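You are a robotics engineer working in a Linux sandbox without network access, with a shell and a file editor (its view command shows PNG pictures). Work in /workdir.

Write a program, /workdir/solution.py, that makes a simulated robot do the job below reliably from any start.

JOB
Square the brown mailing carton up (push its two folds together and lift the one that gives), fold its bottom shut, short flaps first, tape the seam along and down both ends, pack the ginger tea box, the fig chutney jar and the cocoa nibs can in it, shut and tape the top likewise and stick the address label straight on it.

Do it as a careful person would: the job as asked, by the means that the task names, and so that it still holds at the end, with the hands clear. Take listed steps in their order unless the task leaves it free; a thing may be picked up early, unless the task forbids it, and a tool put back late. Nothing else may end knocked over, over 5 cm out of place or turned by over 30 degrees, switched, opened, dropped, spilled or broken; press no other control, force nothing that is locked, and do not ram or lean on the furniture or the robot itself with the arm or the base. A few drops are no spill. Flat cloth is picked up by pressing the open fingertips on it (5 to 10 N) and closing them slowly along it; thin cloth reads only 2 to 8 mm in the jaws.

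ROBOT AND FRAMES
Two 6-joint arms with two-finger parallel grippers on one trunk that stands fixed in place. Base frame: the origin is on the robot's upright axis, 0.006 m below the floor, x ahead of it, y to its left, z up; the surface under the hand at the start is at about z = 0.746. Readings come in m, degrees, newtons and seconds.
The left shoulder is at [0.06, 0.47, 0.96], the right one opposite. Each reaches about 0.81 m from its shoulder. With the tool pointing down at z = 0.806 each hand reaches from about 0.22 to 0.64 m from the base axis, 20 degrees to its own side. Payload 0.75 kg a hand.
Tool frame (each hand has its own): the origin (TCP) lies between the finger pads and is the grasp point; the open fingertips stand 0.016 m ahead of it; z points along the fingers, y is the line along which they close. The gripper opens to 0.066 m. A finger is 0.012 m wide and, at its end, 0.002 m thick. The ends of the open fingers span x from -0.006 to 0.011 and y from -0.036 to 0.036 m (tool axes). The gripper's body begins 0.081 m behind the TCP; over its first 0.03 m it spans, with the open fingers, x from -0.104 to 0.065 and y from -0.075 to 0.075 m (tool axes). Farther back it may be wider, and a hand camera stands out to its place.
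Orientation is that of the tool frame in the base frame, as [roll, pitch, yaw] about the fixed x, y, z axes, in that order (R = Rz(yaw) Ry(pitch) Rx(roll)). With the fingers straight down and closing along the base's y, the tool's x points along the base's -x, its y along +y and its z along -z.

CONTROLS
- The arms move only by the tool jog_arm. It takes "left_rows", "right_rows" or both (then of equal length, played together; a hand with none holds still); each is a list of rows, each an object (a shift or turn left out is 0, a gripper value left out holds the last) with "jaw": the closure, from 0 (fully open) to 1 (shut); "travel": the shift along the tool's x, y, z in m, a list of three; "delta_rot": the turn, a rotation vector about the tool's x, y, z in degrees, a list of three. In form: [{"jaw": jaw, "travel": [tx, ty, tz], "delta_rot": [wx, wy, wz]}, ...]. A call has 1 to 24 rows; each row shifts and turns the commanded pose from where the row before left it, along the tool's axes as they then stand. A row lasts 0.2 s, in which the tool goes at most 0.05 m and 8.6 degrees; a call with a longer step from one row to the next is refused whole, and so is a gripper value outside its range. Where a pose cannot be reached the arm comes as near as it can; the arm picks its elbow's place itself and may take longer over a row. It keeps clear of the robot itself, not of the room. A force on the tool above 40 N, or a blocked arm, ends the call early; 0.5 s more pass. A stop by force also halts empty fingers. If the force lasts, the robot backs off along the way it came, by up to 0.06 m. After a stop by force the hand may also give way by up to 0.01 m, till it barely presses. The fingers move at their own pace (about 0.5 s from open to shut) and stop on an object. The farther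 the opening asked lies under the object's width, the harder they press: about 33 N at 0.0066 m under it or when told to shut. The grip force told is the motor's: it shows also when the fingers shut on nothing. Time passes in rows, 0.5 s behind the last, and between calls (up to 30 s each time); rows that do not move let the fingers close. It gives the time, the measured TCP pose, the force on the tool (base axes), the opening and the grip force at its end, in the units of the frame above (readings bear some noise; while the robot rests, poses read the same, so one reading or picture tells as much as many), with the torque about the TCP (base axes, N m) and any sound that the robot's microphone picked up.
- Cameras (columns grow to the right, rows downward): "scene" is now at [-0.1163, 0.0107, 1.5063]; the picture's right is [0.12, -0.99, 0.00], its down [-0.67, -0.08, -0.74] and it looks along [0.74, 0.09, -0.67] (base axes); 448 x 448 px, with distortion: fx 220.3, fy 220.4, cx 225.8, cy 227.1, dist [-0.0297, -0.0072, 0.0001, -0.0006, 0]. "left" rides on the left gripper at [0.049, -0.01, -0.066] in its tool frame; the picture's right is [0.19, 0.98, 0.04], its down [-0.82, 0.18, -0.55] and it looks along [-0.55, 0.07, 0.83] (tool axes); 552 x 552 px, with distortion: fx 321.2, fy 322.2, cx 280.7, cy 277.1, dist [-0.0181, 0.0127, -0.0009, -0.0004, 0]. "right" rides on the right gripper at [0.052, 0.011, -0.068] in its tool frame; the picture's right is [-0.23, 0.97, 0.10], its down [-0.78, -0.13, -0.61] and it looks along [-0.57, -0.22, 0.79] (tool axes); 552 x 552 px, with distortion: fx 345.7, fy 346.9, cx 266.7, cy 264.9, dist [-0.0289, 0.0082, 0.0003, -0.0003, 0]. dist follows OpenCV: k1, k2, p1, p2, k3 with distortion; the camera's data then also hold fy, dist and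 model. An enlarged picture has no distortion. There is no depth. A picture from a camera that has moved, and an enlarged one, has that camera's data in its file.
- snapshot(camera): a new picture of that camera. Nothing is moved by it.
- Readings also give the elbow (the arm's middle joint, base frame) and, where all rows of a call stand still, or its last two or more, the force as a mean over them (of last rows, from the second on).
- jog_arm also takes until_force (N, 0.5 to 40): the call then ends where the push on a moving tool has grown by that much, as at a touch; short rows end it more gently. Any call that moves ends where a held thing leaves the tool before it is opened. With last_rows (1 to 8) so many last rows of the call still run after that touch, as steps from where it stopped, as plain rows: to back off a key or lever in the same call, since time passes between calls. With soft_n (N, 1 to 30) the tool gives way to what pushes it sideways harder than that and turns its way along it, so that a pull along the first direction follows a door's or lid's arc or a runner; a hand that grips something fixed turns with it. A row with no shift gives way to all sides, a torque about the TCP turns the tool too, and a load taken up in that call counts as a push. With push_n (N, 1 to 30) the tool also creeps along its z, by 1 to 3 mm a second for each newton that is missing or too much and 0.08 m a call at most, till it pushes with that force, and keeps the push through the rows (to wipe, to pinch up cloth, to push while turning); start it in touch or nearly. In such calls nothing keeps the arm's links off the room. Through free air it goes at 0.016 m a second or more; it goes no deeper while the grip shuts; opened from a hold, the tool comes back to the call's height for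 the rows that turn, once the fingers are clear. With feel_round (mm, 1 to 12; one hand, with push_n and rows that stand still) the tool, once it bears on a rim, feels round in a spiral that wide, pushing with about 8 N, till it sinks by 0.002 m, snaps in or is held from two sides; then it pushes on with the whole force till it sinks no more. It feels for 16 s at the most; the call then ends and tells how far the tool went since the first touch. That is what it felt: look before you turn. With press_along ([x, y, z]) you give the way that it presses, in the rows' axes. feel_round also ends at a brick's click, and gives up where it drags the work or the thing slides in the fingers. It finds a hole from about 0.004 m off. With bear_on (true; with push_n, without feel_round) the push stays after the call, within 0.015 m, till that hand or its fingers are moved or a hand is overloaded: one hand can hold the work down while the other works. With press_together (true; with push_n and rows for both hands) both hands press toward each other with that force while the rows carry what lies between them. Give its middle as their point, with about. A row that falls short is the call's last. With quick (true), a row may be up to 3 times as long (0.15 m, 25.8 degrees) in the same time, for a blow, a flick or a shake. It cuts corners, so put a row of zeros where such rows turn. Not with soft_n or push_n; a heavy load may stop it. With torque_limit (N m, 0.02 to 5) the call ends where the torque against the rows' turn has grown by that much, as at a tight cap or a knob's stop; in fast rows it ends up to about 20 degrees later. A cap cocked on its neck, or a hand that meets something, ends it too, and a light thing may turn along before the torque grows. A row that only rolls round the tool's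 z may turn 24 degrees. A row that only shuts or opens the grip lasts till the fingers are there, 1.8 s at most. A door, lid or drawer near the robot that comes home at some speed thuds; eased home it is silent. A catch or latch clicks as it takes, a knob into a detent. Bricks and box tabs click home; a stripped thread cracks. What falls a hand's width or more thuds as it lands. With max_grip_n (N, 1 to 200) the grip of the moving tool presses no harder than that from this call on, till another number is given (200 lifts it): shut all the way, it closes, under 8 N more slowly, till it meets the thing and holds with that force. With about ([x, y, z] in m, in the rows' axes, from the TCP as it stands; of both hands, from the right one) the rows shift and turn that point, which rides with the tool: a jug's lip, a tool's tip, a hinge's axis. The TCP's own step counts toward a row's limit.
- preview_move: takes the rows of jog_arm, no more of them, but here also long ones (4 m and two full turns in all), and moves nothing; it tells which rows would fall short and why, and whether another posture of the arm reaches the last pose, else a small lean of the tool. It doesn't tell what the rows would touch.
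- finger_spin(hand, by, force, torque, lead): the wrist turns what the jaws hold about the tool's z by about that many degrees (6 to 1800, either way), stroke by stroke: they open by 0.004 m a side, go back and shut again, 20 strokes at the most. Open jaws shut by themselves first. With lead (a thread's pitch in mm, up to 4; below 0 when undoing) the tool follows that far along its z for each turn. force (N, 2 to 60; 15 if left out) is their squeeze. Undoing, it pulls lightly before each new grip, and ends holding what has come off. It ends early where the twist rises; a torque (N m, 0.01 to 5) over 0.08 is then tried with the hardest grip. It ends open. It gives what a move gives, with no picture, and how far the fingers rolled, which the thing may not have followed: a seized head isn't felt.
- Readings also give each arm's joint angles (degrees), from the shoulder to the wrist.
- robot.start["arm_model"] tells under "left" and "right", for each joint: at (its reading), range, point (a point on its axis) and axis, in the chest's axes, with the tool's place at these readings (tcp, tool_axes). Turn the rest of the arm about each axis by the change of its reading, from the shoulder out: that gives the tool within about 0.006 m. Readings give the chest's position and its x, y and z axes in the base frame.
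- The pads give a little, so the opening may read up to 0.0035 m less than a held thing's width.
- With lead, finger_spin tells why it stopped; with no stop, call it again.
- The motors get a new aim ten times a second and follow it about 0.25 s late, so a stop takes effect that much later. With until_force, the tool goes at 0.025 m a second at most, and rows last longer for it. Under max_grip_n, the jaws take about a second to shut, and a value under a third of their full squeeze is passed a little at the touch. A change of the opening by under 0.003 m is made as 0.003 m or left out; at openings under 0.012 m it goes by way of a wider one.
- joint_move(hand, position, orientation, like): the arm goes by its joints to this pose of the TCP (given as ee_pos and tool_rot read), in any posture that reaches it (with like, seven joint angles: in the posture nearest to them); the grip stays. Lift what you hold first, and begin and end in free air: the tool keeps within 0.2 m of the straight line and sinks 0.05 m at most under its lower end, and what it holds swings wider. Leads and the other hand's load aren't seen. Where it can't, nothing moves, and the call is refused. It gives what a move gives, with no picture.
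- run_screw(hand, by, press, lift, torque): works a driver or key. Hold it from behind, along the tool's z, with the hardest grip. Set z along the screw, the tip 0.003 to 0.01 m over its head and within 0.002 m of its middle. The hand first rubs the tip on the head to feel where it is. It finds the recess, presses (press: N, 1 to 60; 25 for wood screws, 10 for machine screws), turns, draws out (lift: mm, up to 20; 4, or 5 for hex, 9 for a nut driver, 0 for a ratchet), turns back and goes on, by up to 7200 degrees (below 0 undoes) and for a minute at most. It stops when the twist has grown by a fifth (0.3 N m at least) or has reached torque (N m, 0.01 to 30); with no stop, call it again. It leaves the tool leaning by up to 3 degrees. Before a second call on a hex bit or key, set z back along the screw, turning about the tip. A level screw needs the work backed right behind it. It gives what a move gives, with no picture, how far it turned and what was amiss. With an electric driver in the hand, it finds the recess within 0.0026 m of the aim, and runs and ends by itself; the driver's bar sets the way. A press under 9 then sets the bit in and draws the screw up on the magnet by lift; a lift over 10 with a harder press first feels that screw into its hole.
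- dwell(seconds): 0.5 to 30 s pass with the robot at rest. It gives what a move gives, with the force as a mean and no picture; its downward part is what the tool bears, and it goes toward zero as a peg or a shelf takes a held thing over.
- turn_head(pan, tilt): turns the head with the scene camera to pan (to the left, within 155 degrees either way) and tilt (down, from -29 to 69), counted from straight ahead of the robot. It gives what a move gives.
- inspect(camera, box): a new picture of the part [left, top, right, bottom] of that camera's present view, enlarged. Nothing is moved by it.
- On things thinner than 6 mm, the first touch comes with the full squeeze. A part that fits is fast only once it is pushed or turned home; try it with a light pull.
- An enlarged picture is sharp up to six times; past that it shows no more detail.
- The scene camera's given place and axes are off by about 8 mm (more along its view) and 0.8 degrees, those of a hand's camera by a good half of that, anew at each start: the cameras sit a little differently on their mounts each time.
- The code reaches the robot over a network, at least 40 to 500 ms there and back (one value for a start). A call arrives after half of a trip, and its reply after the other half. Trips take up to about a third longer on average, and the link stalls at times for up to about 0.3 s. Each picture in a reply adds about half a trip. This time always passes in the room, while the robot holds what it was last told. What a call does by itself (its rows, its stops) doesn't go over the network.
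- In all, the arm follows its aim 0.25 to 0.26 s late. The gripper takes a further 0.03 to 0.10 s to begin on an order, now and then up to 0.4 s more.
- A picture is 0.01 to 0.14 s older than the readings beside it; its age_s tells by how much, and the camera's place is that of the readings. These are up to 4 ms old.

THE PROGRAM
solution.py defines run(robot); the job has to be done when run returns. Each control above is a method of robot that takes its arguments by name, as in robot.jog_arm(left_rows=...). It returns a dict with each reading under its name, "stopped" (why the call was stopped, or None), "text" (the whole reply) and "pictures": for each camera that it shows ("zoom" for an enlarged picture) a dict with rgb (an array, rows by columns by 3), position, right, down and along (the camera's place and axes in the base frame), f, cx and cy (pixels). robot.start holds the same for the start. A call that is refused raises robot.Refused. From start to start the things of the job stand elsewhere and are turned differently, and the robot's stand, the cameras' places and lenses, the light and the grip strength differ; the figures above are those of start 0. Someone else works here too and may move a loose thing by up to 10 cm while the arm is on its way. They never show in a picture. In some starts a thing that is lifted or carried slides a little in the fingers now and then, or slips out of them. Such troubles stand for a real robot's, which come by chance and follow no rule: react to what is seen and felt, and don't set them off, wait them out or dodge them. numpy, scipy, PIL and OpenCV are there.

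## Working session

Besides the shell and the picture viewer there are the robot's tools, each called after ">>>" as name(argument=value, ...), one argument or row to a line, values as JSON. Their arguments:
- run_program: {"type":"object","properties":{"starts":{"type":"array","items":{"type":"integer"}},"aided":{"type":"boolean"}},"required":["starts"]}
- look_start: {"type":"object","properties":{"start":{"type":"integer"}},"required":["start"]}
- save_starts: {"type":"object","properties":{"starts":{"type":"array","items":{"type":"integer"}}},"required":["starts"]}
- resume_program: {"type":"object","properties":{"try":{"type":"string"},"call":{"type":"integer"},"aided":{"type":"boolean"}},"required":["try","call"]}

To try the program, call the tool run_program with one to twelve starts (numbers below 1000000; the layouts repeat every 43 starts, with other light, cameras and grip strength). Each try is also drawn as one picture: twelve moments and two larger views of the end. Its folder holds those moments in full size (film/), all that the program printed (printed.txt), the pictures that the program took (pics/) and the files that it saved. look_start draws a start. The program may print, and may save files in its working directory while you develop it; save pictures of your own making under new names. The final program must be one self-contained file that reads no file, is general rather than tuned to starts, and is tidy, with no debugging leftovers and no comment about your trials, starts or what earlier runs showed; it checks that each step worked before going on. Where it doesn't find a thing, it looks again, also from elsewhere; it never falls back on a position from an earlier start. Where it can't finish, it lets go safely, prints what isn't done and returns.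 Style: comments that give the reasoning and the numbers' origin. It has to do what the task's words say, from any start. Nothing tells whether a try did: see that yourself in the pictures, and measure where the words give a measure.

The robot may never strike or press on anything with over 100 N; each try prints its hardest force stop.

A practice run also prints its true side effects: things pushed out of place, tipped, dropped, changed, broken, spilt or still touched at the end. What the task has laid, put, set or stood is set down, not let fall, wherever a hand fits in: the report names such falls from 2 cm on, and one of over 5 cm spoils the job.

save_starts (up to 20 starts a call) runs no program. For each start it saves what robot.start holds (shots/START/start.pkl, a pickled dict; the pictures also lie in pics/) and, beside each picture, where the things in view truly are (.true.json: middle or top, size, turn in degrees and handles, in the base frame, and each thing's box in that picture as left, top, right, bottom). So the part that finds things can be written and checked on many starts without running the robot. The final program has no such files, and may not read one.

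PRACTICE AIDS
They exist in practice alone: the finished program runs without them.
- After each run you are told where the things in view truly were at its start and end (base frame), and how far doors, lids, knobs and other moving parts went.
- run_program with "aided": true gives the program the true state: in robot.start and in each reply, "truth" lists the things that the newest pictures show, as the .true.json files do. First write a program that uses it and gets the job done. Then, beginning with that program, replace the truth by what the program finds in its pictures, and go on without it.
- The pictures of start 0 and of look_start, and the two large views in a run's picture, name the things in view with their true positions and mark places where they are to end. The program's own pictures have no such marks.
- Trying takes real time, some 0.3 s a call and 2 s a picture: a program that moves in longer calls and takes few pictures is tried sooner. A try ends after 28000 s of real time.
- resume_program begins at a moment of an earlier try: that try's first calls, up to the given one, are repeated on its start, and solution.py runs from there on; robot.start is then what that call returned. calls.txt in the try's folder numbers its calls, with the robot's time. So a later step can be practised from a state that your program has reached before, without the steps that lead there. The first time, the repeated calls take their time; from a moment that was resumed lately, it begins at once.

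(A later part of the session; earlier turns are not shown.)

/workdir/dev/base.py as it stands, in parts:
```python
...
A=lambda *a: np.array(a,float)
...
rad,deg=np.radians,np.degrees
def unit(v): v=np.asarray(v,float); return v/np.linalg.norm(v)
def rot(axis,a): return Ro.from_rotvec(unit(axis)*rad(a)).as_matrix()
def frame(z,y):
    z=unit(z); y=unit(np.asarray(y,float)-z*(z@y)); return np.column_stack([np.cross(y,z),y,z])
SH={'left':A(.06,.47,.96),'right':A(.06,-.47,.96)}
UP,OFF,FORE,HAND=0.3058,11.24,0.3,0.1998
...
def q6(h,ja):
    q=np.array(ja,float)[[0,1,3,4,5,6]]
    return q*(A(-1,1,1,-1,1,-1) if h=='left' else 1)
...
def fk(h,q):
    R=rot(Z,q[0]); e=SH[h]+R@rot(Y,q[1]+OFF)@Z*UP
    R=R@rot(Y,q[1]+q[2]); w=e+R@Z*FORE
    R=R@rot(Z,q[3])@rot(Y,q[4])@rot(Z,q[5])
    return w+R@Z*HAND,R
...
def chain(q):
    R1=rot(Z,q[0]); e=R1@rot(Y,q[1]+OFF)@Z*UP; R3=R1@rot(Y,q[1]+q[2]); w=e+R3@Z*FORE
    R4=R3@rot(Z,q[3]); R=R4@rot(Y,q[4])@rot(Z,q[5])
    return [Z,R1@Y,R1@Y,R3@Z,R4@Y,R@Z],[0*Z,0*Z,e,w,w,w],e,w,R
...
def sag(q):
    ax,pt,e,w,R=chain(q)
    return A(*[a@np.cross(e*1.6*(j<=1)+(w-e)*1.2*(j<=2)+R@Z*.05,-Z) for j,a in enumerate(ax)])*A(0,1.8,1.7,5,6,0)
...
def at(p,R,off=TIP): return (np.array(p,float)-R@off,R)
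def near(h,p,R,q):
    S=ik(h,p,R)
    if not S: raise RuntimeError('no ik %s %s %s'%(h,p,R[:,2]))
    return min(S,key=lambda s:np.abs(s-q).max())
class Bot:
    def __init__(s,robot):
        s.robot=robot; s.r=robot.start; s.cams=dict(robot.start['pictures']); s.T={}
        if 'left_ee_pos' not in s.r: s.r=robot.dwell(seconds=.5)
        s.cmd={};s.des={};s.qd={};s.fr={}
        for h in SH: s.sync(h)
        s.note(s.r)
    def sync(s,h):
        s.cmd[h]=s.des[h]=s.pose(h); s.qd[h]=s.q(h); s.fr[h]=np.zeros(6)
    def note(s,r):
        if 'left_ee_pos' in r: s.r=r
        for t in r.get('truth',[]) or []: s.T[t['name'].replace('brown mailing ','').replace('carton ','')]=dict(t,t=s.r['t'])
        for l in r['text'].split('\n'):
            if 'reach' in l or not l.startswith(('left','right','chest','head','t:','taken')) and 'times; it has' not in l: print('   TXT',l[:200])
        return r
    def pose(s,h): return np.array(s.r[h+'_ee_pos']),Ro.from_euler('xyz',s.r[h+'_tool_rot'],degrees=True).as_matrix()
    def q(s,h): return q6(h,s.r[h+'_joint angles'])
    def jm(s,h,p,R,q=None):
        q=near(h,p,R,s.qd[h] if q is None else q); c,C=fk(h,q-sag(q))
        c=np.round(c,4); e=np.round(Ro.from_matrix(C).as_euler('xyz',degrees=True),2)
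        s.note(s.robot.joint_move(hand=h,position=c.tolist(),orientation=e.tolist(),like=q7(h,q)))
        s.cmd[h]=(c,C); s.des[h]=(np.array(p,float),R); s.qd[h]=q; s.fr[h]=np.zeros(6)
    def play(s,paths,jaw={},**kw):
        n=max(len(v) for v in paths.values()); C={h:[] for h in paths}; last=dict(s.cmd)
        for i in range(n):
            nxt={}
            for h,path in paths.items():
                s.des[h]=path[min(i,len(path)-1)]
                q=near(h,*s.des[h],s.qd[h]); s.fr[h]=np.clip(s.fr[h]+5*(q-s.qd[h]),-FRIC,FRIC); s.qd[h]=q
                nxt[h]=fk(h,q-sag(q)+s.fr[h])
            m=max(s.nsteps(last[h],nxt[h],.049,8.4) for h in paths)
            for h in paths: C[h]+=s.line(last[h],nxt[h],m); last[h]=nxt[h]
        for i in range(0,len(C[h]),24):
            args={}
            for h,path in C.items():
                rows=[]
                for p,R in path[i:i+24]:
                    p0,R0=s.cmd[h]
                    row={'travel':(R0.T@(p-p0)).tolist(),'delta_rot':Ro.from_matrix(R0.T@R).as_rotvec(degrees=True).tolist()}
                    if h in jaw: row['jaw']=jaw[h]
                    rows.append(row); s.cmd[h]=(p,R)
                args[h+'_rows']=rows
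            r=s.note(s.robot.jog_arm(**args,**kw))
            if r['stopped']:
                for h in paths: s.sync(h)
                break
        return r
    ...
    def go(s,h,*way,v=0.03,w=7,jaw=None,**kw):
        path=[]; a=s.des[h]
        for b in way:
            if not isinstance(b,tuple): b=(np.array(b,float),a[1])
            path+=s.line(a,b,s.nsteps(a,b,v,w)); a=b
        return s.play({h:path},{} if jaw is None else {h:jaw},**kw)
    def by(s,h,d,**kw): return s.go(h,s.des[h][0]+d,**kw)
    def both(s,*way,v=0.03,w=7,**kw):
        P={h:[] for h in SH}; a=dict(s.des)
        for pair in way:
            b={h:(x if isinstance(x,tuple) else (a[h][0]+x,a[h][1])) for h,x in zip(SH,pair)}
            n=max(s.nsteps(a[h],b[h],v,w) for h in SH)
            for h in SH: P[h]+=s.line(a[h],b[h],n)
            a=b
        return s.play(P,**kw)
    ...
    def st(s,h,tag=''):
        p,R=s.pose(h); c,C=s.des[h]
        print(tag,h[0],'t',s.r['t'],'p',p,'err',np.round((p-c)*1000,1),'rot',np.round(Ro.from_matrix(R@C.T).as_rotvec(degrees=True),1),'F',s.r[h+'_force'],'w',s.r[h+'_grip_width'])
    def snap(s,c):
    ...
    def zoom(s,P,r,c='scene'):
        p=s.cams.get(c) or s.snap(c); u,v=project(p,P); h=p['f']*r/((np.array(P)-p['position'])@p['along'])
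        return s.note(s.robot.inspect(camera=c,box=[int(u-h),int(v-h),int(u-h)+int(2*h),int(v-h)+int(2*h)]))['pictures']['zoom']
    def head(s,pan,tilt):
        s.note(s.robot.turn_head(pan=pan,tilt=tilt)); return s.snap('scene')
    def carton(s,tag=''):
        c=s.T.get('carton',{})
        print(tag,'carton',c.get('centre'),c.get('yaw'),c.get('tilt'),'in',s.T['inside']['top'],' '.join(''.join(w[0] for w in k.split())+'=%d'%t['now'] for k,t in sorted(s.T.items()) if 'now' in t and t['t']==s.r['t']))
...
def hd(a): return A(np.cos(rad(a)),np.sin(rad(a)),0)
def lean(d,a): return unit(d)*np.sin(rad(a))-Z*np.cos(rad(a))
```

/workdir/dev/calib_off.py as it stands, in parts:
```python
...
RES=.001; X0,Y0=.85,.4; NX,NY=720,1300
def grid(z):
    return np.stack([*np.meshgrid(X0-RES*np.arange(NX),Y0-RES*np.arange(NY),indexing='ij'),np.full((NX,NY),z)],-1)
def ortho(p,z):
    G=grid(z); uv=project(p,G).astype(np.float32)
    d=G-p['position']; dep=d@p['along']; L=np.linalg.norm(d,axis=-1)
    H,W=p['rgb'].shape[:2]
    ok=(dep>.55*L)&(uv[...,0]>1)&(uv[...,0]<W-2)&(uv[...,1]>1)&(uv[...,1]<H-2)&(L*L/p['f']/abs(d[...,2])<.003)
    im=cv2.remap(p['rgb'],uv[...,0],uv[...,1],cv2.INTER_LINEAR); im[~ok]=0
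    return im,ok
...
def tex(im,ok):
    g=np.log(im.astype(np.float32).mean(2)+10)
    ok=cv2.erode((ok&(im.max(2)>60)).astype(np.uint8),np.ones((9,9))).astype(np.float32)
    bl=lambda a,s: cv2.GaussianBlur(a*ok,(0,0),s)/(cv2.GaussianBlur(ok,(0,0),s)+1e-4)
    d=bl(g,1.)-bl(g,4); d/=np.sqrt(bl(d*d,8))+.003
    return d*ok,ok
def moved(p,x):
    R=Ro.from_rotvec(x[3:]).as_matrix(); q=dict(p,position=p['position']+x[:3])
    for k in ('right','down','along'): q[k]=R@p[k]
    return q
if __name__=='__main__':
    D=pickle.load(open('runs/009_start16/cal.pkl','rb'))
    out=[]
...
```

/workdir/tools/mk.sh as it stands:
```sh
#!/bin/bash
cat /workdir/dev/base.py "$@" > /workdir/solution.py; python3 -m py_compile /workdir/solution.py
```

View /tmp/m.png

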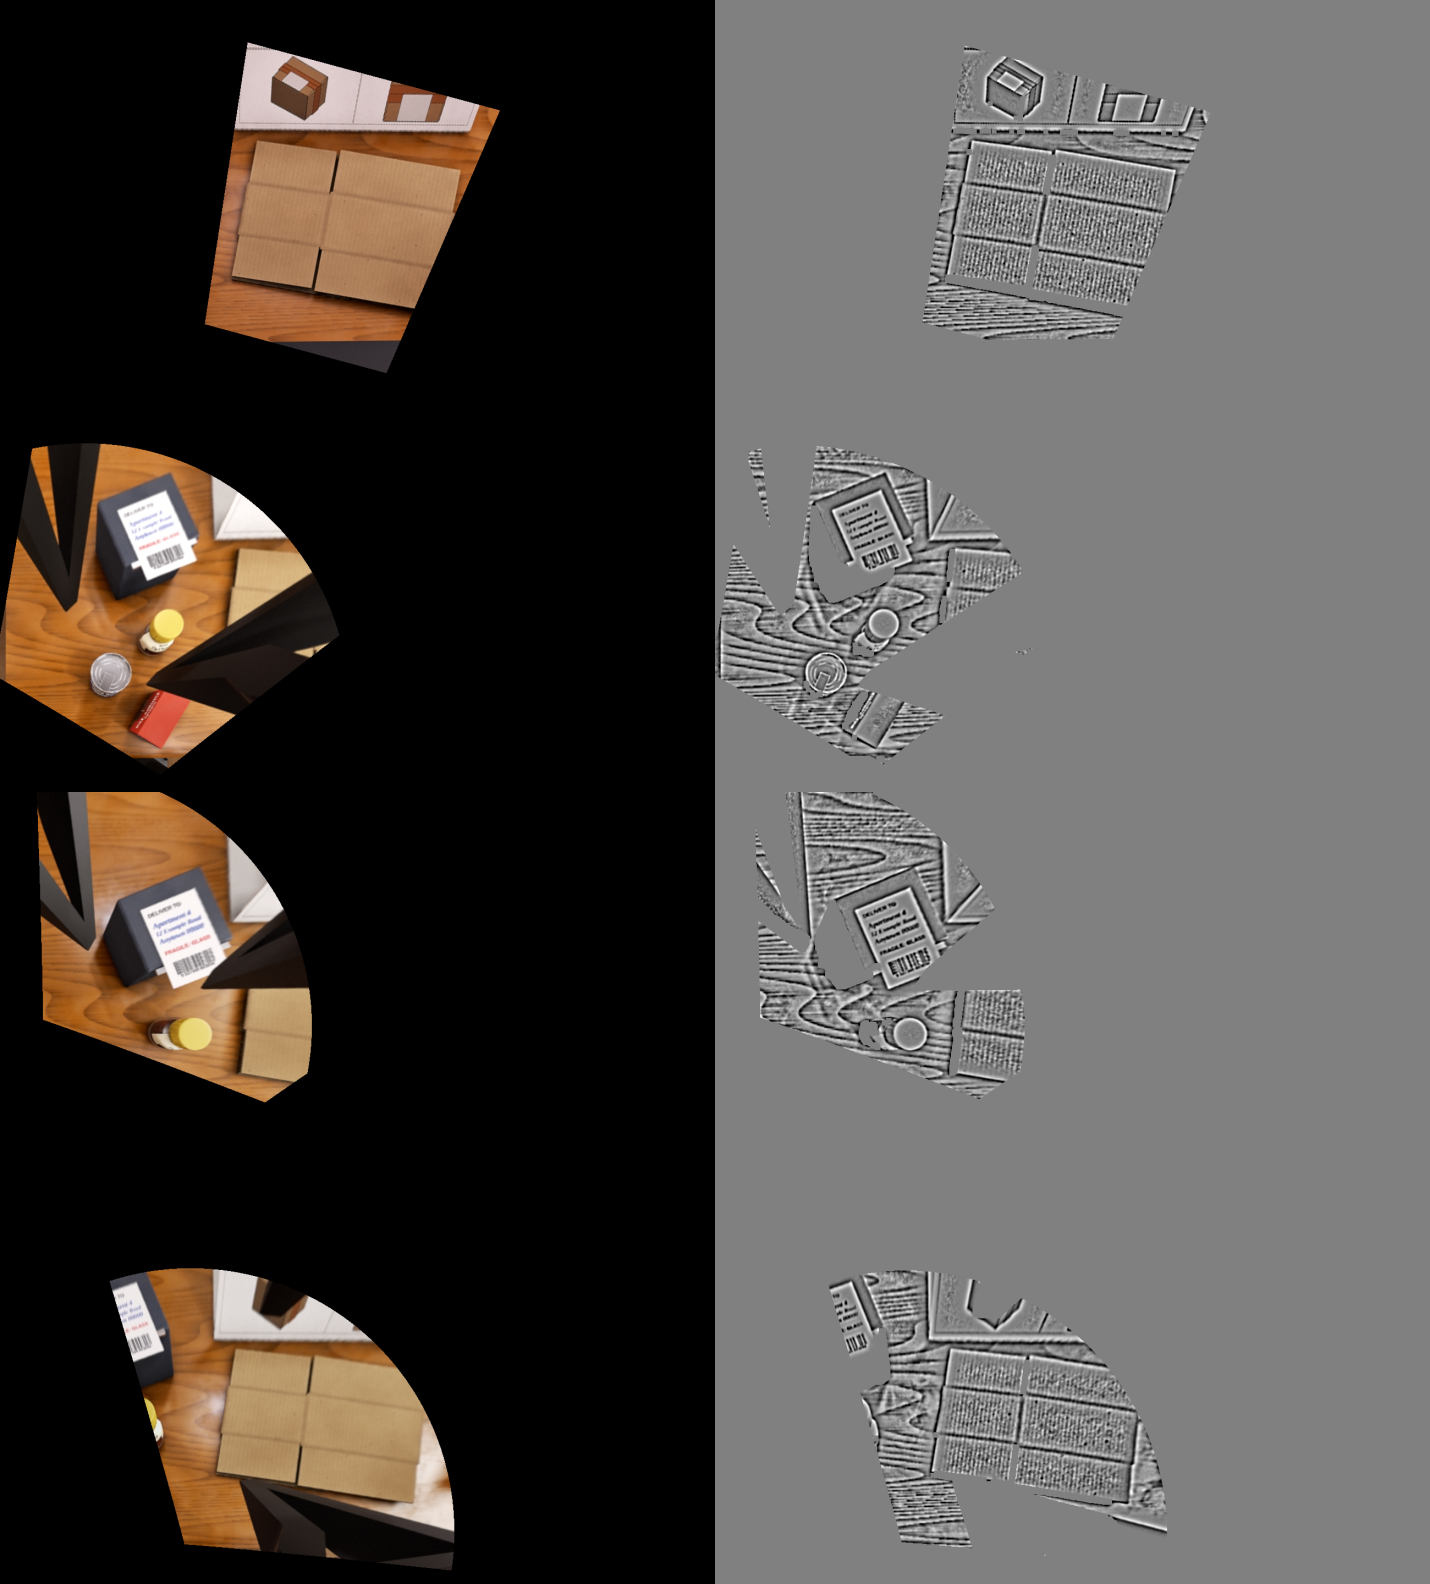

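```bash
cd /workdir; cat > /tmp/c.py <<'EOF'
__name__='x'
exec(open('/workdir/dev/calib_off.py').read())
run=sys.argv[1]; zt,C,yaw={'009_start16':(.737,A(.44,-.133,0),-101),'009_start5':(.7385,A(.368,-.337,0),-85)}[run]
D=pickle.load(open(f'runs/{run}/cal.pkl','rb'))
u=hd(yaw); v=np.cross(Z,u)
def hit(p,d,z): return p['position']+d*((z-p['position'][2])/d[:,2])[:,None]
def match(ta,oka,tb,okb,S,n=24,step=20):
    out=[]
    for i in range(S+n,NX-S-n,step):
        for j in range(S+n,NY-S-n,step):
            if oka[i-n:i+n,j-n:j+n].mean()<.9 or okb[i-n:i+n,j-n:j+n].mean()<.8: continue
            r=cv2.matchTemplate(tb[i-n-S:i+n+S,j-n-S:j+n+S],ta[i-n:i+n,j-n:j+n],cv2.TM_CCOEFF_NORMED)
            _,m,_,(x,y)=cv2.minMaxLoc(r)
            if m<.5 or min(x,y)==0 or max(x,y)==2*S: continue
            g=A(r[y+1,x]-r[y-1,x],r[y,x+1]-r[y,x-1])/2; xy=(r[y+1,x+1]+r[y-1,x-1]-r[y+1,x-1]-r[y-1,x+1])/4
            H=-np.array([[r[y+1,x]+r[y-1,x]-2*m,xy],[xy,r[y,x+1]+r[y,x-1]-2*m]])
            if np.linalg.eigvalsh(H)[0]<.004: continue
            o=np.linalg.solve(H,g)
            out.append([i-.5,j-.5,i-.5+y-S+o[0],j-.5+x-S+o[1]])
    return np.array(out).reshape(-1,4)
P=[d[1] for d in D]; N=len(D); idx=[0 if d[0]=='scene' else i-3 for i,d in enumerate(D)]
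x=np.zeros((N-3,6))
W=lambda m: np.column_stack([X0-RES*m[:,0],Y0-RES*m[:,1],np.full(len(m),zt)])
G=grid(zt); a=(G-C)@u; bb=(G-C)@v; cm=(a>-.13)&(a<.28)&(abs(bb)<.145)
for it,S in enumerate([40,8,4]):
    Q=[moved(p,x[k]) for p,k in zip(P,idx)]
    T=[]
    for p in Q:
        im,ok=ortho(p,zt); T.append(tex(im,ok&~cm if it else ok))
    M=[]
    for i in range(4,N):
        js=[0,1,2]+([j for j in sorted(range(4,N),key=lambda j:-(T[i][1][::8,::8]*T[j][1][::8,::8]).sum()) if j!=i][:(3 if it<2 else 6)] if it else [])
        for j in js:
            m=match(*T[i],*T[j],S,step=28)
            if len(m)<4: continue
            R=lambda k: Ro.from_rotvec(x[idx[k],3:]).as_matrix()
            M.append((i,j,(W(m[:,:2])-Q[i]['position'])@R(i),(W(m[:,2:])-Q[j]['position'])@R(j)))
    I=np.concatenate([[m[0]]*len(m[2]) for m in M]); J=np.concatenate([[m[1]]*len(m[2]) for m in M])
    da=np.vstack([m[2] for m in M]); db=np.vstack([m[3] for m in M]); pos=np.array([p['position'] for p in P]); ix=np.array(idx)
    def H(x,I,d):
        o=pos[I]+x[ix[I],:3]; d=Ro.from_rotvec(x[ix[I],3:]).apply(d); return (o+d*((zt-o[:,2])/d[:,2])[:,None])[:,:2]*1000
    import scipy.sparse as sp
    for sc in ([20,10,5,3,2,2,1.5,1.5] if it==0 else [3,2,1,1,.7,.5,.5,.5]):
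        r=H(x,I,da)-H(x,J,db); w=1/np.sqrt(1+(r**2).sum(1)/sc**2)**2/sc
        Jm=0
        for K,d,s in((I,da,1),(J,db,-1)):
            for k in range(6):
                e=x.copy(); e[:,k]+=1e-5; g=s*(H(e,K,d)-H(x,K,d))/1e-5*w[:,None]
                Jm=Jm+sp.csr_matrix((g.ravel(),(np.arange(g.size),np.repeat(ix[K]*6+k,2))),shape=(g.size,x.size))
        pr=np.tile(1/A(.008,.008,.008,.04,.04,.04)**2,len(x))
        AA=(Jm.T@Jm).toarray()+np.diag(pr)
        x-=np.linalg.solve(AA,Jm.T@(r*w[:,None]).ravel()+pr*x.ravel()).reshape(-1,6)
    e=np.linalg.norm(r,axis=1); print(it,len(r),np.percentile(e,[25,50,75,90]))
cnt=[int((((I==i)|(J==i))&(e<1)).sum()) for i in range(N)]
pickle.dump([(d[0],{k:v for k,v in d[1].items() if k!='rgb'},d[2],d[3],x[idx[i]],cnt[i]) for i,d in enumerate(D)],open(f'/tmp/{run}.pkl','wb'))
for i in range(3,N,1 if run=='009_start16' else 100): print(D[i][0][0],cnt[i],np.round(x[idx[i],:3]*1000,1),np.round(deg(x[idx[i],3:]),1),None if D[i][2] is None else np.round(D[i][2]).astype(int))
EOF
(python3 /tmp/c.py 009_start5 > /tmp/o5 &) ; time python3 /tmp/c.py 009_start16; sleep 5; cat /tmp/o5
```

```text
0 5180 [ 0.9237  2.1658  7.0803 23.3761]
1 8187 [0.1543 0.342  0.8958 2.9048]
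2 12068 [0.1249 0.2805 0.68   1.5409]
s 0 [ 11.9   8.4 -13. ] [ 1.   0.1 -0.8] None
l 411 [-0.1 -8.8 -9.3] [ 1.2 -3.7 -1.1] [-42   7 102  -2  77   2]
l 398 [ 1.2 -8.4 -8.3] [ 1.2 -3.4 -1.2] [-42   8 102  -2  76   2]
l 415 [ 0.5 -8.9 -8.9] [ 1.3 -3.5 -1.2] [-42   8 102  -2  76   2]
l 157 [ 0.5 -5.8  9. ] [ 0.2 -2.3 -2.4] [-70  10  91  25  50 138]
l 3 [ 2.6 -1.6  0.4] [-1.1  1.2 -0.1] [ -84   11  128 -105  -68 -136]
l 179 [ 2.7 -7.9  2.4] [ 2.5 -1.9 -2. ] [-16  22  87 -28  73  24]
l 531 [ -5.6 -11.4   6.5] [-0.  -2.1 -2.5] [-76  45  54  53 106  65]
l 237 [-1.1 -5.8  5.4] [-0.3 -2.5 -2.4] [-75  32  67  27  86   9]
l 241 [-1.1 -5.6  5.4] [-0.3 -2.6 -2.3] [-75  31  68  27  85   9]
l 242 [-1.  -5.6  5.3] [-0.3 -2.5 -2.4] [-75  31  68  27  85   8]
l 409 [ 1.9 -4.2  1.8] [ 1.8 -1.6 -2.7] [-53  10  97 149 -42  53]
l 196 [ 0.  -6.4  4.3] [ 1.7 -1.8 -2.8] [-46   7 125 -84  16 -56]
l 298 [ -4.4 -15.3   8.2] [ 0.6 -1.6 -3.4] [-63  26  95  62  62  81]
l 257 [ 0.7 -5.8  3.8] [ 1.5 -2.3 -2.4] [ -43   19   95  -42   33 -126]
l 519 [ 8.1 -6.9  6.9] [ 2.4 -0.5 -2.6] [ -14    2  108  169  -88 -143]
l 561 [ 8.4 -6.6  6.8] [ 2.4 -0.5 -2.6] [ -14    1  108  169  -88 -144]
l 550 [ 8.2 -7.1  7. ] [ 2.5 -0.5 -2.5] [ -14    2  108  169  -88 -143]
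l 219 [-1.7  1.1  8.5] [-0.2 -2.2 -1.6] [-74  51  35  17  58 156]
l 130 [-0.3 -5.8 -4. ] [ 1.6 -0.8 -3.3] [ -39   21  119 -129   37  -69]
l 76 [ 3.5 -9.9  6.2] [ 1.2 -2.4 -2.3] [-42  28  74   6  84  39]
l 144 [ 0.6 -7.   6.4] [ 0.3 -2.5 -2.3] [ -68   19   88    2   51 -122]
l 399 [-5.4 -3.5  6.6] [-0.1 -1.8 -3.6] [ -70   12  135  -18  -28 -134]
l 308 [-5.5 -3.6  6.1] [-0.1 -1.8 -3.6] [ -70   11  135  -18  -29 -134]
l 402 [-5.4 -3.5  6.6] [-0.1 -1.8 -3.6] [ -70   11  135  -18  -29 -134]
l 303 [-7.1 -4.6 10.2] [ 0.9 -2.  -1.5] [ -74   45   54 -130  -67  -59]
l 351 [ 3.4 -6.3  1.5] [ 2.1 -1.6 -2.7] [-30  -2 129 -74  34 -76]
l 396 [ 5.3 -7.1  2.8] [ 1.8 -2.2 -2.3] [-33   9 104 -26  67 -16]
l 304 [-1.1 -2.1  1.8] [ 1.2 -2.3 -1.8] [-51  29  76 -46  34 -98]
r 237 [-2.   7.3 -6.6] [-2.7 -1.2  3.1] [ 55  -8 127 175 -28 -24]
r 261 [-2.   6.8 -6.7] [-2.6 -1.3  3.1] [ 55  -9 128 175 -28 -23]
r 260 [-2.   7.1 -6.6] [-2.6 -1.3  3.1] [ 55  -9 128 175 -28 -24]
r 194 [-2.2 12.7 -1. ] [-2.6 -1.7  3.1] [  35   -1  137 -162   20   31]
r 501 [ 3.2 16.8 -0.2] [-2.4 -0.1  3.5] [ 22 -31 155 -72  33 -91]
r 65 [ 4.7 -0.5 -7.8] [-2.2 -1.6  3.1] [ 53  12 103 -20  82  46]
r 305 [-2.6  0.4 -9.3] [-2.4 -1.   2.8] [  32   13   84 -153  -75 -102]
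r 579 [-4.7  4.5 -5.8] [-1.8 -0.5  3. ] [-10   7 109  22  84  49]
r 595 [-5.   4.1 -6. ] [-1.8 -0.6  3. ] [-10   6 110  22  84  50]
r 624 [-4.6  4.2 -6.1] [-1.8 -0.6  3. ] [-10   6 110  23  84  50]
r 240 [6.5 7.8 4.3] [-3.  -0.   3.1] [ 20 -16 146 125 -48 160]
r 57 [-1.9  6.  -4.7] [-2.5 -1.5  2.6] [ 66  12 110 129 -34  30]
r 366 [ 3.3 -0.4 -8.1] [-1.3 -2.1  2.1] [66 33 55  3 91 92]
r 156 [-2.8  0.2 -6.8] [-1.4 -1.2  3.3] [  23   16  100 -141  -87 -136]
r 339 [-8.3  4.  -7.8] [-2.8 -1.5  3.3] [  30   22  100 -121  -32 -126]
r 342 [-6.   1.4 -8.3] [-2.2 -1.2  3.5] [  30   23   99 -121  -32 -126]
r 354 [-6.1  1.4 -8.3] [-2.2 -1.2  3.5] [  30   22  100 -121  -32 -126]
r 41 [-0.1 -0.4 -4.3] [-2.8 -0.6  3.1] [   7  -23  148 -157  -42  169]
r 447 [-0.5 11.3 -3.5] [-1.8 -0.5  2.8] [  44   19   85  -36   69 -154]
r 585 [-0.8 10.6 -3.2] [-2.4  0.1  2.8] [ 35   1 120 145 -46  26]
r 339 [ 3.4 -0.7 -6.4] [-1.8 -1.3  2.6] [  36   13   83 -163 -102 -163]
r 706 [ 4.4 11.8 -1.1] [-1.6 -1.4  3. ] [ 67  13  93 -49  84 -66]
r 700 [ 5.7 11.  -0.4] [-1.5 -1.2  3.1] [ 67  14  93 -49  84 -66]
r 773 [ 5.3 11.4 -0.4] [-1.5 -1.2  3. ] [ 67  14  93 -49  84 -66]
r 212 [-6.6  5.7 -5.4] [-1.5  0.   3.6] [  -8   -5  127 -146  -74 -126]
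r 61 [ 0.3  0.8 -1.3] [-2.9  0.1  2.4] [  45   34   75  153 -100 -137]
r 531 [-1.5  9.  -4.2] [-2.3 -1.2  2.6] [ 17 -19 122  14  48 145]
r 296 [ 3.5 11.5  0.5] [-2.2 -1.8  3. ] [  23  -10  122   -3   33 -132]
real	0m50.525s
user	0m46.709s
sys	0m3.162s
```

```bash
cd /workdir; cat /tmp/o5; cat > /tmp/d.py <<'EOF'
exec(open('/workdir/dev/base.py').read())
np.set_printoptions(precision=1)
def cols(h,q,cam,kinds):
    ax,pt,e,w,R=chain(q); c=cam-SH[h]; tcp=w+R@Z*HAND
    tw=lambda a,o: np.r_[np.cross(a,c-o)*1000*rad(1),a]
    tr=lambda a: np.r_[a,0,0,0]
    g=A(*[a@np.cross(e*1.6*(j<=1)+(w-e)*1.2*(j<=2)+R@(Z*.05-X*.008),-Z) for j,a in enumerate(ax)])
    C=[]
    for k in kinds:
        if k=='off': C+=[tw(a,o) for a,o in zip(ax,pt)]
        if k=='offr': C+=[tw(a,tcp) for a,o in zip(ax,pt)]
        if k=='cam': C+=[tr(a) for a in R.T]+[tw(a,c) for a in R.T]
        if k=='base': C+=[tr(a) for a in np.eye(3)]+[tw(a,0*Z) for a in np.eye(3)]
        if k=='wr': C+=[tw(a,tcp) for a in np.eye(3)]
        if k=='flex': C+=[tw(a,o)*t/s for a,o,t,s in zip(ax,pt,g,[1,.6,.4,.05,.05,.01])][1:]
        if k=='lash': C+=[tw(a,o)*np.sign(t) for a,o,t in zip(ax,pt,g)][3:]
        if k=='gain': C+=[tw(a,o)*t/57 for a,o,t in zip(ax,pt,q)]
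        if k=='sin': C+=[tw(a,o)*f(rad(t)) for f in (np.sin,np.cos) for a,o,t in zip(ax,pt,q)]
        if k=='sin2': C+=[tw(a,o)*f(2*rad(t)) for f in (np.sin,np.cos) for a,o,t in zip(ax,pt,q)]
        if k=='len': C+=[tr(unit(e)),tr(unit(w-e))]
        if k=='skew': C+=[tw(np.cross(ax[0],ax[1]),pt[1]),tw(unit(e),e),tw(np.cross(unit(e),ax[1]),e),tw(np.cross(ax[2],ax[3]),e),tw(np.cross(ax[3],ax[4]),w),tw(np.cross(ax[4],ax[5]),w)]
    return np.array(C).T
for run in ['009_start16','009_start5']:
  D=pickle.load(open(f'/tmp/{run}.pkl','rb'))
  for h in SH:
    E=[d for d in D if d[0]==h and d[5]>100]
    y=np.array([np.r_[d[4][:3]*1000,deg(d[4][3:])] for d in E]); w=A(1,1,1,5,5,5)
    print(run,h,len(E))
    for kinds in ['cam base','cam base wr','off cam base','off cam base wr','off cam base offr','off cam base flex','off cam base lash','off cam base gain','off cam base sin','off cam base sin2','off cam base len skew']:
        M=np.array([cols(h,d[2],d[1]['position'],kinds.split()) for d in E]); k=np.ones(len(E))
        for _ in range(8):
            Mw=(M*w[:,None]*k[:,None,None]).reshape(-1,M.shape[2])
            c=np.linalg.solve(Mw.T@Mw+.02*np.eye(M.shape[2]),Mw.T@(y*w*k[:,None]).ravel()); r=y-M@c; k=1/np.sqrt(1+((r*w)**2).mean(1)/4)
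        print('  ',kinds,'med mm %.1f deg %.2f'%(np.median(np.linalg.norm(r[:,:3],axis=1)),np.median(np.linalg.norm(r[:,3:],axis=1))),c if kinds in('off cam base','off cam base lash','off cam base wr') else '')
EOF
python3 /tmp/d.py
```

```text
0 5017 [ 0.6127  1.4413  6.3674 24.0117]
1 13205 [0.1186 0.2685 0.7074 2.302 ]
2 18343 [0.0869 0.1999 0.5223 1.2587]
s 0 [ -5.5  -2.4 -10.3] [-0.1 -0.8  0.3] None
009_start16 left 26
   cam base med mm 5.6 deg 1.40 
   cam base wr med mm 4.7 deg 0.96 
   off cam base med mm 2.0 deg 0.13 [-0.8 -0.8  0.1  2.5 -0.6 -0.8  1.9 -3.4 -8.4 -0.  -0.2  0.8 11.1 -3.5 -5.   0.4  0.2 -0.8]
   off cam base wr med mm 1.9 deg 0.12 [-0.9 -0.8  0.2  2.4 -0.6 -0.9  1.9 -3.3 -8.2 -0.1 -0.2  0.9 12.1 -3.2 -2.6  0.4  0.7 -0.9 -0.  -0.5  0.1]
   off cam base offr med mm 1.6 deg 0.11 
   off cam base flex med mm 1.9 deg 0.15 
   off cam base lash med mm 1.9 deg 0.17 [-0.8 -1.   0.   2.5 -0.6 -0.8  1.9 -3.3 -8.5 -0.  -0.2  0.9 10.7 -3.  -4.9  0.6  0.5 -0.8 -0.2 -0.  -0. ]
   off cam base gain med mm 1.2 deg 0.21 
   off cam base sin med mm 1.0 deg 0.18 
   off cam base sin2 med mm 1.3 deg 0.21 
   off cam base len skew med mm 0.8 deg 0.11 
009_start16 right 24
   cam base med mm 4.4 deg 0.79 
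   cam base wr med mm 3.1 deg 0.62 
   off cam base med mm 1.7 deg 0.12 [ 0.  -0.3  0.4 -1.8 -0.5 -1.8 -0.1 -2.8 -1.5  0.9 -0.1 -0.3  2.9  7.6 -4.9 -0.2 -0.2  0. ]
   off cam base wr med mm 1.7 deg 0.11 [ 0.  -0.3  0.4 -1.8 -0.5 -1.9 -0.  -2.8 -1.6  0.8 -0.1 -0.1  2.6  8.1 -4.5 -0.3 -0.2  0.   0.1 -0.   0.3]
   off cam base offr med mm 1.6 deg 0.10 
   off cam base flex med mm 1.5 deg 0.11 
   off cam base lash med mm 1.8 deg 0.11 [ 0.  -0.3  0.4 -1.8 -0.5 -1.9 -0.1 -2.8 -1.6  0.9 -0.1 -0.3  2.7  7.6 -4.9 -0.3 -0.1  0.  -0.   0.   0. ]
   off cam base gain med mm 1.0 deg 0.16 
   off cam base sin med mm 0.9 deg 0.17 
   off cam base sin2 med mm 1.0 deg 0.18 
   off cam base len skew med mm 0.7 deg 0.12 
009_start5 left 26
   cam base med mm 7.8 deg 2.00 
   cam base wr med mm 6.4 deg 1.28 
   off cam base med mm 1.7 deg 0.11 [ 0.4 -0.5  0.2 -4.   0.9  1.2 -3.7  3.4 -2.6  0.1  0.1 -0.3  2.8 -2.2 -2.6 -0.1  0.3  0.4]
   off cam base wr med mm 1.6 deg 0.10 [ 0.4 -0.6  0.2 -4.   1.   1.2 -3.7  3.3 -2.6  0.   0.1 -0.2  3.6 -2.  -1.  -0.   0.5  0.4 -0.2 -0.2  0.2]
   off cam base offr med mm 1.7 deg 0.09 
   off cam base flex med mm 1.8 deg 0.15 
   off cam base lash med mm 1.6 deg 0.14 [ 0.4 -0.7  0.1 -4.   1.   1.2 -3.8  3.4 -2.7  0.1  0.  -0.3  2.6 -1.9 -2.6  0.   0.4  0.4 -0.1 -0.   0. ]
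   off cam base gain med mm 1.0 deg 0.18 
   off cam base sin med mm 0.9 deg 0.17 
   off cam base sin2 med mm 0.9 deg 0.17 
   off cam base len skew med mm 0.4 deg 0.10 
009_start5 right 23
   cam base med mm 3.2 deg 0.25 
   cam base wr med mm 3.0 deg 0.20 
   off cam base med mm 2.0 deg 0.10 [-0.1 -0.8  0.9  0.6 -0.  -1.6 -2.3 -1.8  6.1  0.  -0.2  0.4 -1.3  1.2 -7.5 -0.2 -0.1 -0.1]
   off cam base wr med mm 2.0 deg 0.09 [-0.1 -0.9  1.   0.5 -0.  -1.5 -2.2 -1.7  6.   0.1 -0.2  0.3 -0.9  1.4 -7.1 -0.3 -0.1 -0.1  0.3  0.1 -0.2]
   off cam base offr med mm 2.2 deg 0.07 
   off cam base flex med mm 1.9 deg 0.13 
   off cam base lash med mm 2.0 deg 0.08 [-0.1 -0.8  0.9  0.6 -0.  -1.6 -2.3 -1.8  6.1  0.  -0.2  0.4 -1.4  1.2 -7.4 -0.2 -0.1 -0.1 -0.   0.  -0. ]
   off cam base gain med mm 0.8 deg 0.18 
   off cam base sin med mm 0.6 deg 0.18 
   off cam base sin2 med mm 0.8 deg 0.19 
   off cam base len skew med mm 0.3 deg 0.05 
```

```bash
cd /workdir; sed -i 's|^cnt=\[|pickle.dump((I,J,da,db),open(f"/tmp/{run}_m.pkl","wb"))\ncnt=[|; s|^for i in range(3,N,1 if.*||' /tmp/c.py; (python3 /tmp/c.py 009_start5 > /tmp/o5 &) ; python3 /tmp/c.py 009_start16 >/dev/null; sleep 15
cat > /tmp/e.py <<'EOF'
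exec(open('/workdir/dev/base.py').read())
np.set_printoptions(precision=1)
# per hand: off6, cam6, flex2(3), len2, skew6, base6, lash3
def hand(h,q,x):
    ax,pt,e,w,R=chain(q)
    g=A(*[a@np.cross(e*1.6*(j<=1)+(w-e)*1.2*(j<=2)+R@(Z*.05-X*.008),-Z) for j,a in enumerate(ax)])/A(1,.6,.4,.05,.05,.01)
    q=q+x[:6]+np.r_[0,x[12:17]]*g+np.r_[0,0,0,x[31:34]]*np.tanh(g*10)+x[34:40]*np.sin(rad(q))+x[40:46]*np.cos(rad(q)); s=x[19:25]
    R=Ro.from_rotvec(rad(x[28:31])).as_matrix()@rot(Z,q[0])@rot(X,s[0]); e=SH[h]+x[25:28]/1000+R@rot(Y,q[1]+OFF)@Z*(UP+x[17]/1000)
    R=R@rot(Y,q[1])@rot(Z,s[1])@rot(X,s[2])@rot(Y,q[2])@rot(X,s[3]); w=e+R@Z*(FORE+x[18]/1000)
    R=R@rot(Z,q[3])@rot(X,s[4])@rot(Y,q[4])@rot(X,s[5])@rot(Z,q[5])
    return w+R@Z*HAND,R
n=46
def cams(D,x,use):
    O=np.zeros((len(D),3)); M=np.zeros((len(D),3,3))
    for i in use:
        h,p,q,pose=D[i][:4]
        if h=='scene': O[i]=p['position']+x[1:4]/1000; M[i]=Ro.from_rotvec(rad(x[4:7])).as_matrix()
        else:
            y=x[7:7+n] if h=='left' else x[7+n:]; t,R=hand(h,q,y)
            O[i]=t+R@(pose[1].T@(p['position']-pose[0])+y[6:9]/1000); M[i]=R@Ro.from_rotvec(rad(y[9:12])).as_matrix()@pose[1].T
    return O,M
def res(D,x,m,use):
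    O,M=cams(D,x,use); z=.74+x[0]/1000
    def H(I,d):
        d=np.einsum('nij,nj->ni',M[I],d); return (O[I]+d*((z-O[I,2])/d[:,2])[:,None])[:,:2]*1000
    return H(m[0],m[2])-H(m[1],m[3])
def fit(D,m,use,sig):
    k=np.isin(m[0],use)&np.isin(m[1],use); m=[a[k][::max(1,k.sum()//3000)] for a in m]
    sg=np.r_[10,8,8,8,.6,.6,.6,sig,sig]; x=np.zeros(len(sg)); fr=np.nonzero(sg)[0]
    for sc in [20,8,3,1.5,1,1]:
        r=res(D,x,m,use); w=1/(1+(r**2).sum(1)/sc**2)/sc*np.sqrt(len(use)*25/len(r))
        Jm=np.array([((res(D,x+1e-2*np.eye(len(x))[k],m,use)-r)/1e-2*w[:,None]).ravel() for k in fr]).T
        x[fr]-=np.linalg.solve(Jm.T@Jm+np.diag(1/sg[fr]**2),Jm.T@(r*w[:,None]).ravel()+x[fr]/sg[fr]**2)
    return x
import sys
run=sys.argv[1]
D=pickle.load(open(f'/tmp/{run}.pkl','rb')); m=pickle.load(open(f'/tmp/{run}_m.pkl','rb'))
D=[d if d[0]=='scene' else (d[0],d[1],near(d[0],*d[3],d[2]),d[3]) for d in D]
base=np.zeros(n); base[:12]=[.5,.7,.7,2.5,1,2,4,4,4,.4,.4,.4]
for name,sl,v in [('base',slice(0,0),0),('flex',slice(12,17),.5),('len',slice(17,19),3),('skew',slice(19,25),.5),('mount',slice(25,31),[3,3,3,.5,.5,.5]),('lash',slice(31,34),.5),('sin',slice(34,46),.5)]:
    s=base.copy(); s[sl]=v; al=list(range(len(D))); x=fit(D,m,al,s)
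    print(run,name,'%.2f'%np.median(np.linalg.norm(res(D,x,m,al),axis=1)),x[:7],*([x[7:19],x[7+n:19+n]] if name in('base','flex') else []),x[7:7+n][sl],x[7+n:][sl])
EOF
(python3 /tmp/e.py 009_start5 > /tmp/o5 &) ; python3 /tmp/e.py 009_start16; sleep 5; cat /tmp/o5
```

```text
009_start16 base 0.57 [-3.2  1.   3.2  1.7  1.1  0.2 -0.3] [-1.   0.5 -0.8  2.6 -0.6  0.2  3.5 -3.5 -9.3 -0.2 -0.2  0. ] [ 0.4  0.2 -0.2 -2.  -0.5 -2.1  1.5 -1.9 -1.1  0.8 -0.2 -0.1] [] []
009_start16 flex 0.52 [-4.1  1.   3.9  1.4  1.1  0.2 -0.2] [-0.9  0.8 -0.8  2.6 -0.6  0.2  4.  -3.8 -9.1 -0.2 -0.3  0. ] [ 0.5  0.5 -0.3 -2.  -0.5 -2.1  1.5 -1.9 -0.8  0.8 -0.2 -0.1] [-0.3 -0.1  0.1 -0.   0. ] [-0.1 -0.1 -0.1 -0.   0. ]
009_start16 len 0.51 [-3.2  1.   3.   1.5  1.1  0.2 -0.3] [1.3 1.4] [0.2 0. ]
009_start16 skew 0.54 [-2.9  0.1  4.3  0.7  1.1  0.1 -0.3] [ 0.1 -0.1  0.1  0.1 -0.   0. ] [-0.2  0.1  0.  -0.  -0.  -0. ]
009_start16 mount 0.44 [-2.6  0.9  4.8 -0.1  1.   0.2 -0.2] [-0.7 -2.2 -0.2  0.1  0.2 -0.4] [ 0.6  1.5  0.5 -0.1 -0.1  0.3]
009_start16 lash 0.55 [-2.5  0.7  3.8  2.1  1.1  0.2 -0.2] [-0. -0. -0.] [-0.1 -0.   0. ]
009_start16 sin 0.47 [-4.1  0.1  4.   0.9  1.1  0.2 -0.3] [ 0.1 -0.   0.1 -0.   0.   0.  -0.  -0.2 -0.2  0.   0.   0.1] [-0.1  0.1 -0.1  0.   0.   0.  -0.2  0.1 -0.1  0.  -0.  -0. ]
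009_start5 base 0.51 [ -2.3 -12.   -0.4   2.5  -0.   -0.9   0.6] [ 1.5 -0.1 -0.  -4.1  1.   1.  -0.8  3.2 -6.7 -0.2  0.1  0. ] [-0.2  0.2  0.   0.5 -0.  -1.3 -1.9 -1.3  7.1  0.1 -0.2 -0. ] [] []
009_start5 flex 0.43 [ -0.9 -13.1  -1.7   2.6   0.   -0.9   0.6] [ 1.4 -0.7  0.3 -4.1  1.   0.9 -1.7  3.5 -6.3 -0.1  0.1  0. ] [-0.1 -0.4  0.4  0.5 -0.  -1.2 -2.3 -1.4  7.   0.1 -0.1 -0. ] [ 0.3 -0.1  0.  -0.   0.1] [ 0.3 -0.   0.1  0.   0.1]
009_start5 len 0.41 [ -0.8 -13.6  -1.2   2.1  -0.   -0.9   0.7] [-1.5 -1.4] [-1.2 -1. ]
009_start5 skew 0.48 [ -1.9 -12.9  -0.6   3.2  -0.   -0.9   0.6] [-0.1 -0.1 -0.1 -0.2  0.1 -0. ] [ 0.1 -0.  -0.   0.   0.  -0. ]
009_start5 mount 0.38 [ -1.6 -12.8  -0.5   4.7  -0.1  -0.9   0.5] [ 2.6  2.3 -0.  -0.3 -0.   0.6] [-0.8 -2.3 -0.5 -0.1 -0.1 -0.1]
009_start5 lash 0.48 [ -2.6 -12.9  -1.9   2.1   0.   -0.9   0.6] [ 0. -0.  0.] [ 0.1 -0.   0. ]
009_start5 sin 0.38 [  0.6 -13.1  -1.3   2.4  -0.   -0.9   0.6] [-0.  -0.  -0.2  0.   0.   0.  -0.2  0.1  0.2 -0.   0.1 -0.1] [ 0.   0.2  0.  -0.  -0.   0.  -0.1  0.2  0.1  0.   0.   0. ]
```

```bash
cd /workdir; python3 - <<'EOF'
s=open('dev/base.py').read()
s=s.replace("class Bot:","QOFF={'left':A(-1,.5,-.8,2.6,-.6,.2),'right':A(.4,.2,-.2,-2,-.5,-2.1)}\nclass Bot:")
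s=s.replace("s.cmd[h]=s.des[h]=s.pose(h); s.qd[h]=s.q(h)","s.des[h]=s.pose(h); s.cmd[h]=fk(h,s.q(h)-QOFF[h]-sag(s.q(h))); s.qd[h]=s.q(h)")
s=s.replace("    def pose(s,h): return np.array","    def pose(s,h): return fk(h,s.q(h))\n    def read(s,h): return np.array")
s=s.replace("def q(s,h): return q6(h,s.r[h+'_joint angles'])","def q(s,h): return q6(h,s.r[h+'_joint angles'])+QOFF[h]")
s=s.replace("c,C=fk(h,q-sag(q))","c,C=fk(h,q-sag(q)-QOFF[h])").replace("fk(h,q-sag(q)+s.fr[h])","fk(h,q-sag(q)+s.fr[h]-QOFF[h])")
s=s.replace("'p',p,'err'","'err'")
open('dev/base.py','w').write(s)
EOF
cat > dev/e4.py <<'EOF'
def run(robot):
    b=Bot(robot); c=b.T['carton']; zt=c['foot_top_z'][0]
    u=hd(c['yaw']); v=np.cross(Z,u); C=A(*c['centre'][:2],zt); LOW=A(.009,0,.016)
    b.head(-15,52)
    def look(tag): b.zoom(C+u*.05+Z*.08,.27); b.carton(tag); b.st('left'); b.st('right')
    RL=frame(lean(u,45),v); RR=frame(lean(-u,50),-v)
    L=C-u*.11; F=C+u*.26
    b.jm('left',*at(L-u*.015+Z*.1,RL)); b.jm('right',*at(F+u*.015+Z*.1,RR))
    b.both((at(L-u*.02-Z*.001,RL,LOW),at(F+u*.02+Z*.000,RR,LOW)),v=.01); b.st('left'); b.st('right')
    b.both((at(L-u*.002-Z*.001,RL,LOW),at(F-u*.006+Z*.000,RR,LOW)),v=.003); look('touch')
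    b.zoom(F,.06);b.zoom(L,.06)
    H=C+u*.11
    def arc(a,r=.142): return at(H+(u*np.cos(rad(a))+Z*np.sin(rad(a)))*(r-min(a,20)*.0007),frame(lean(-u,50+min(a,90)/6),-v),LOW)
    for a0,a1 in [(1,15),(15,45),(45,90)]:
        b.go('right',*[arc(a) for a in np.arange(a0,a1+.1,1 if a0<10 else 2.5)]); look('arc%d'%a1)
    b.by('right',u*.08+Z*.03,v=.005); look('rel')
    b.note(robot.dwell(seconds=10)); look('wait')
EOF
tools/mk.sh dev/e4.py
```

```text
(no output)
```

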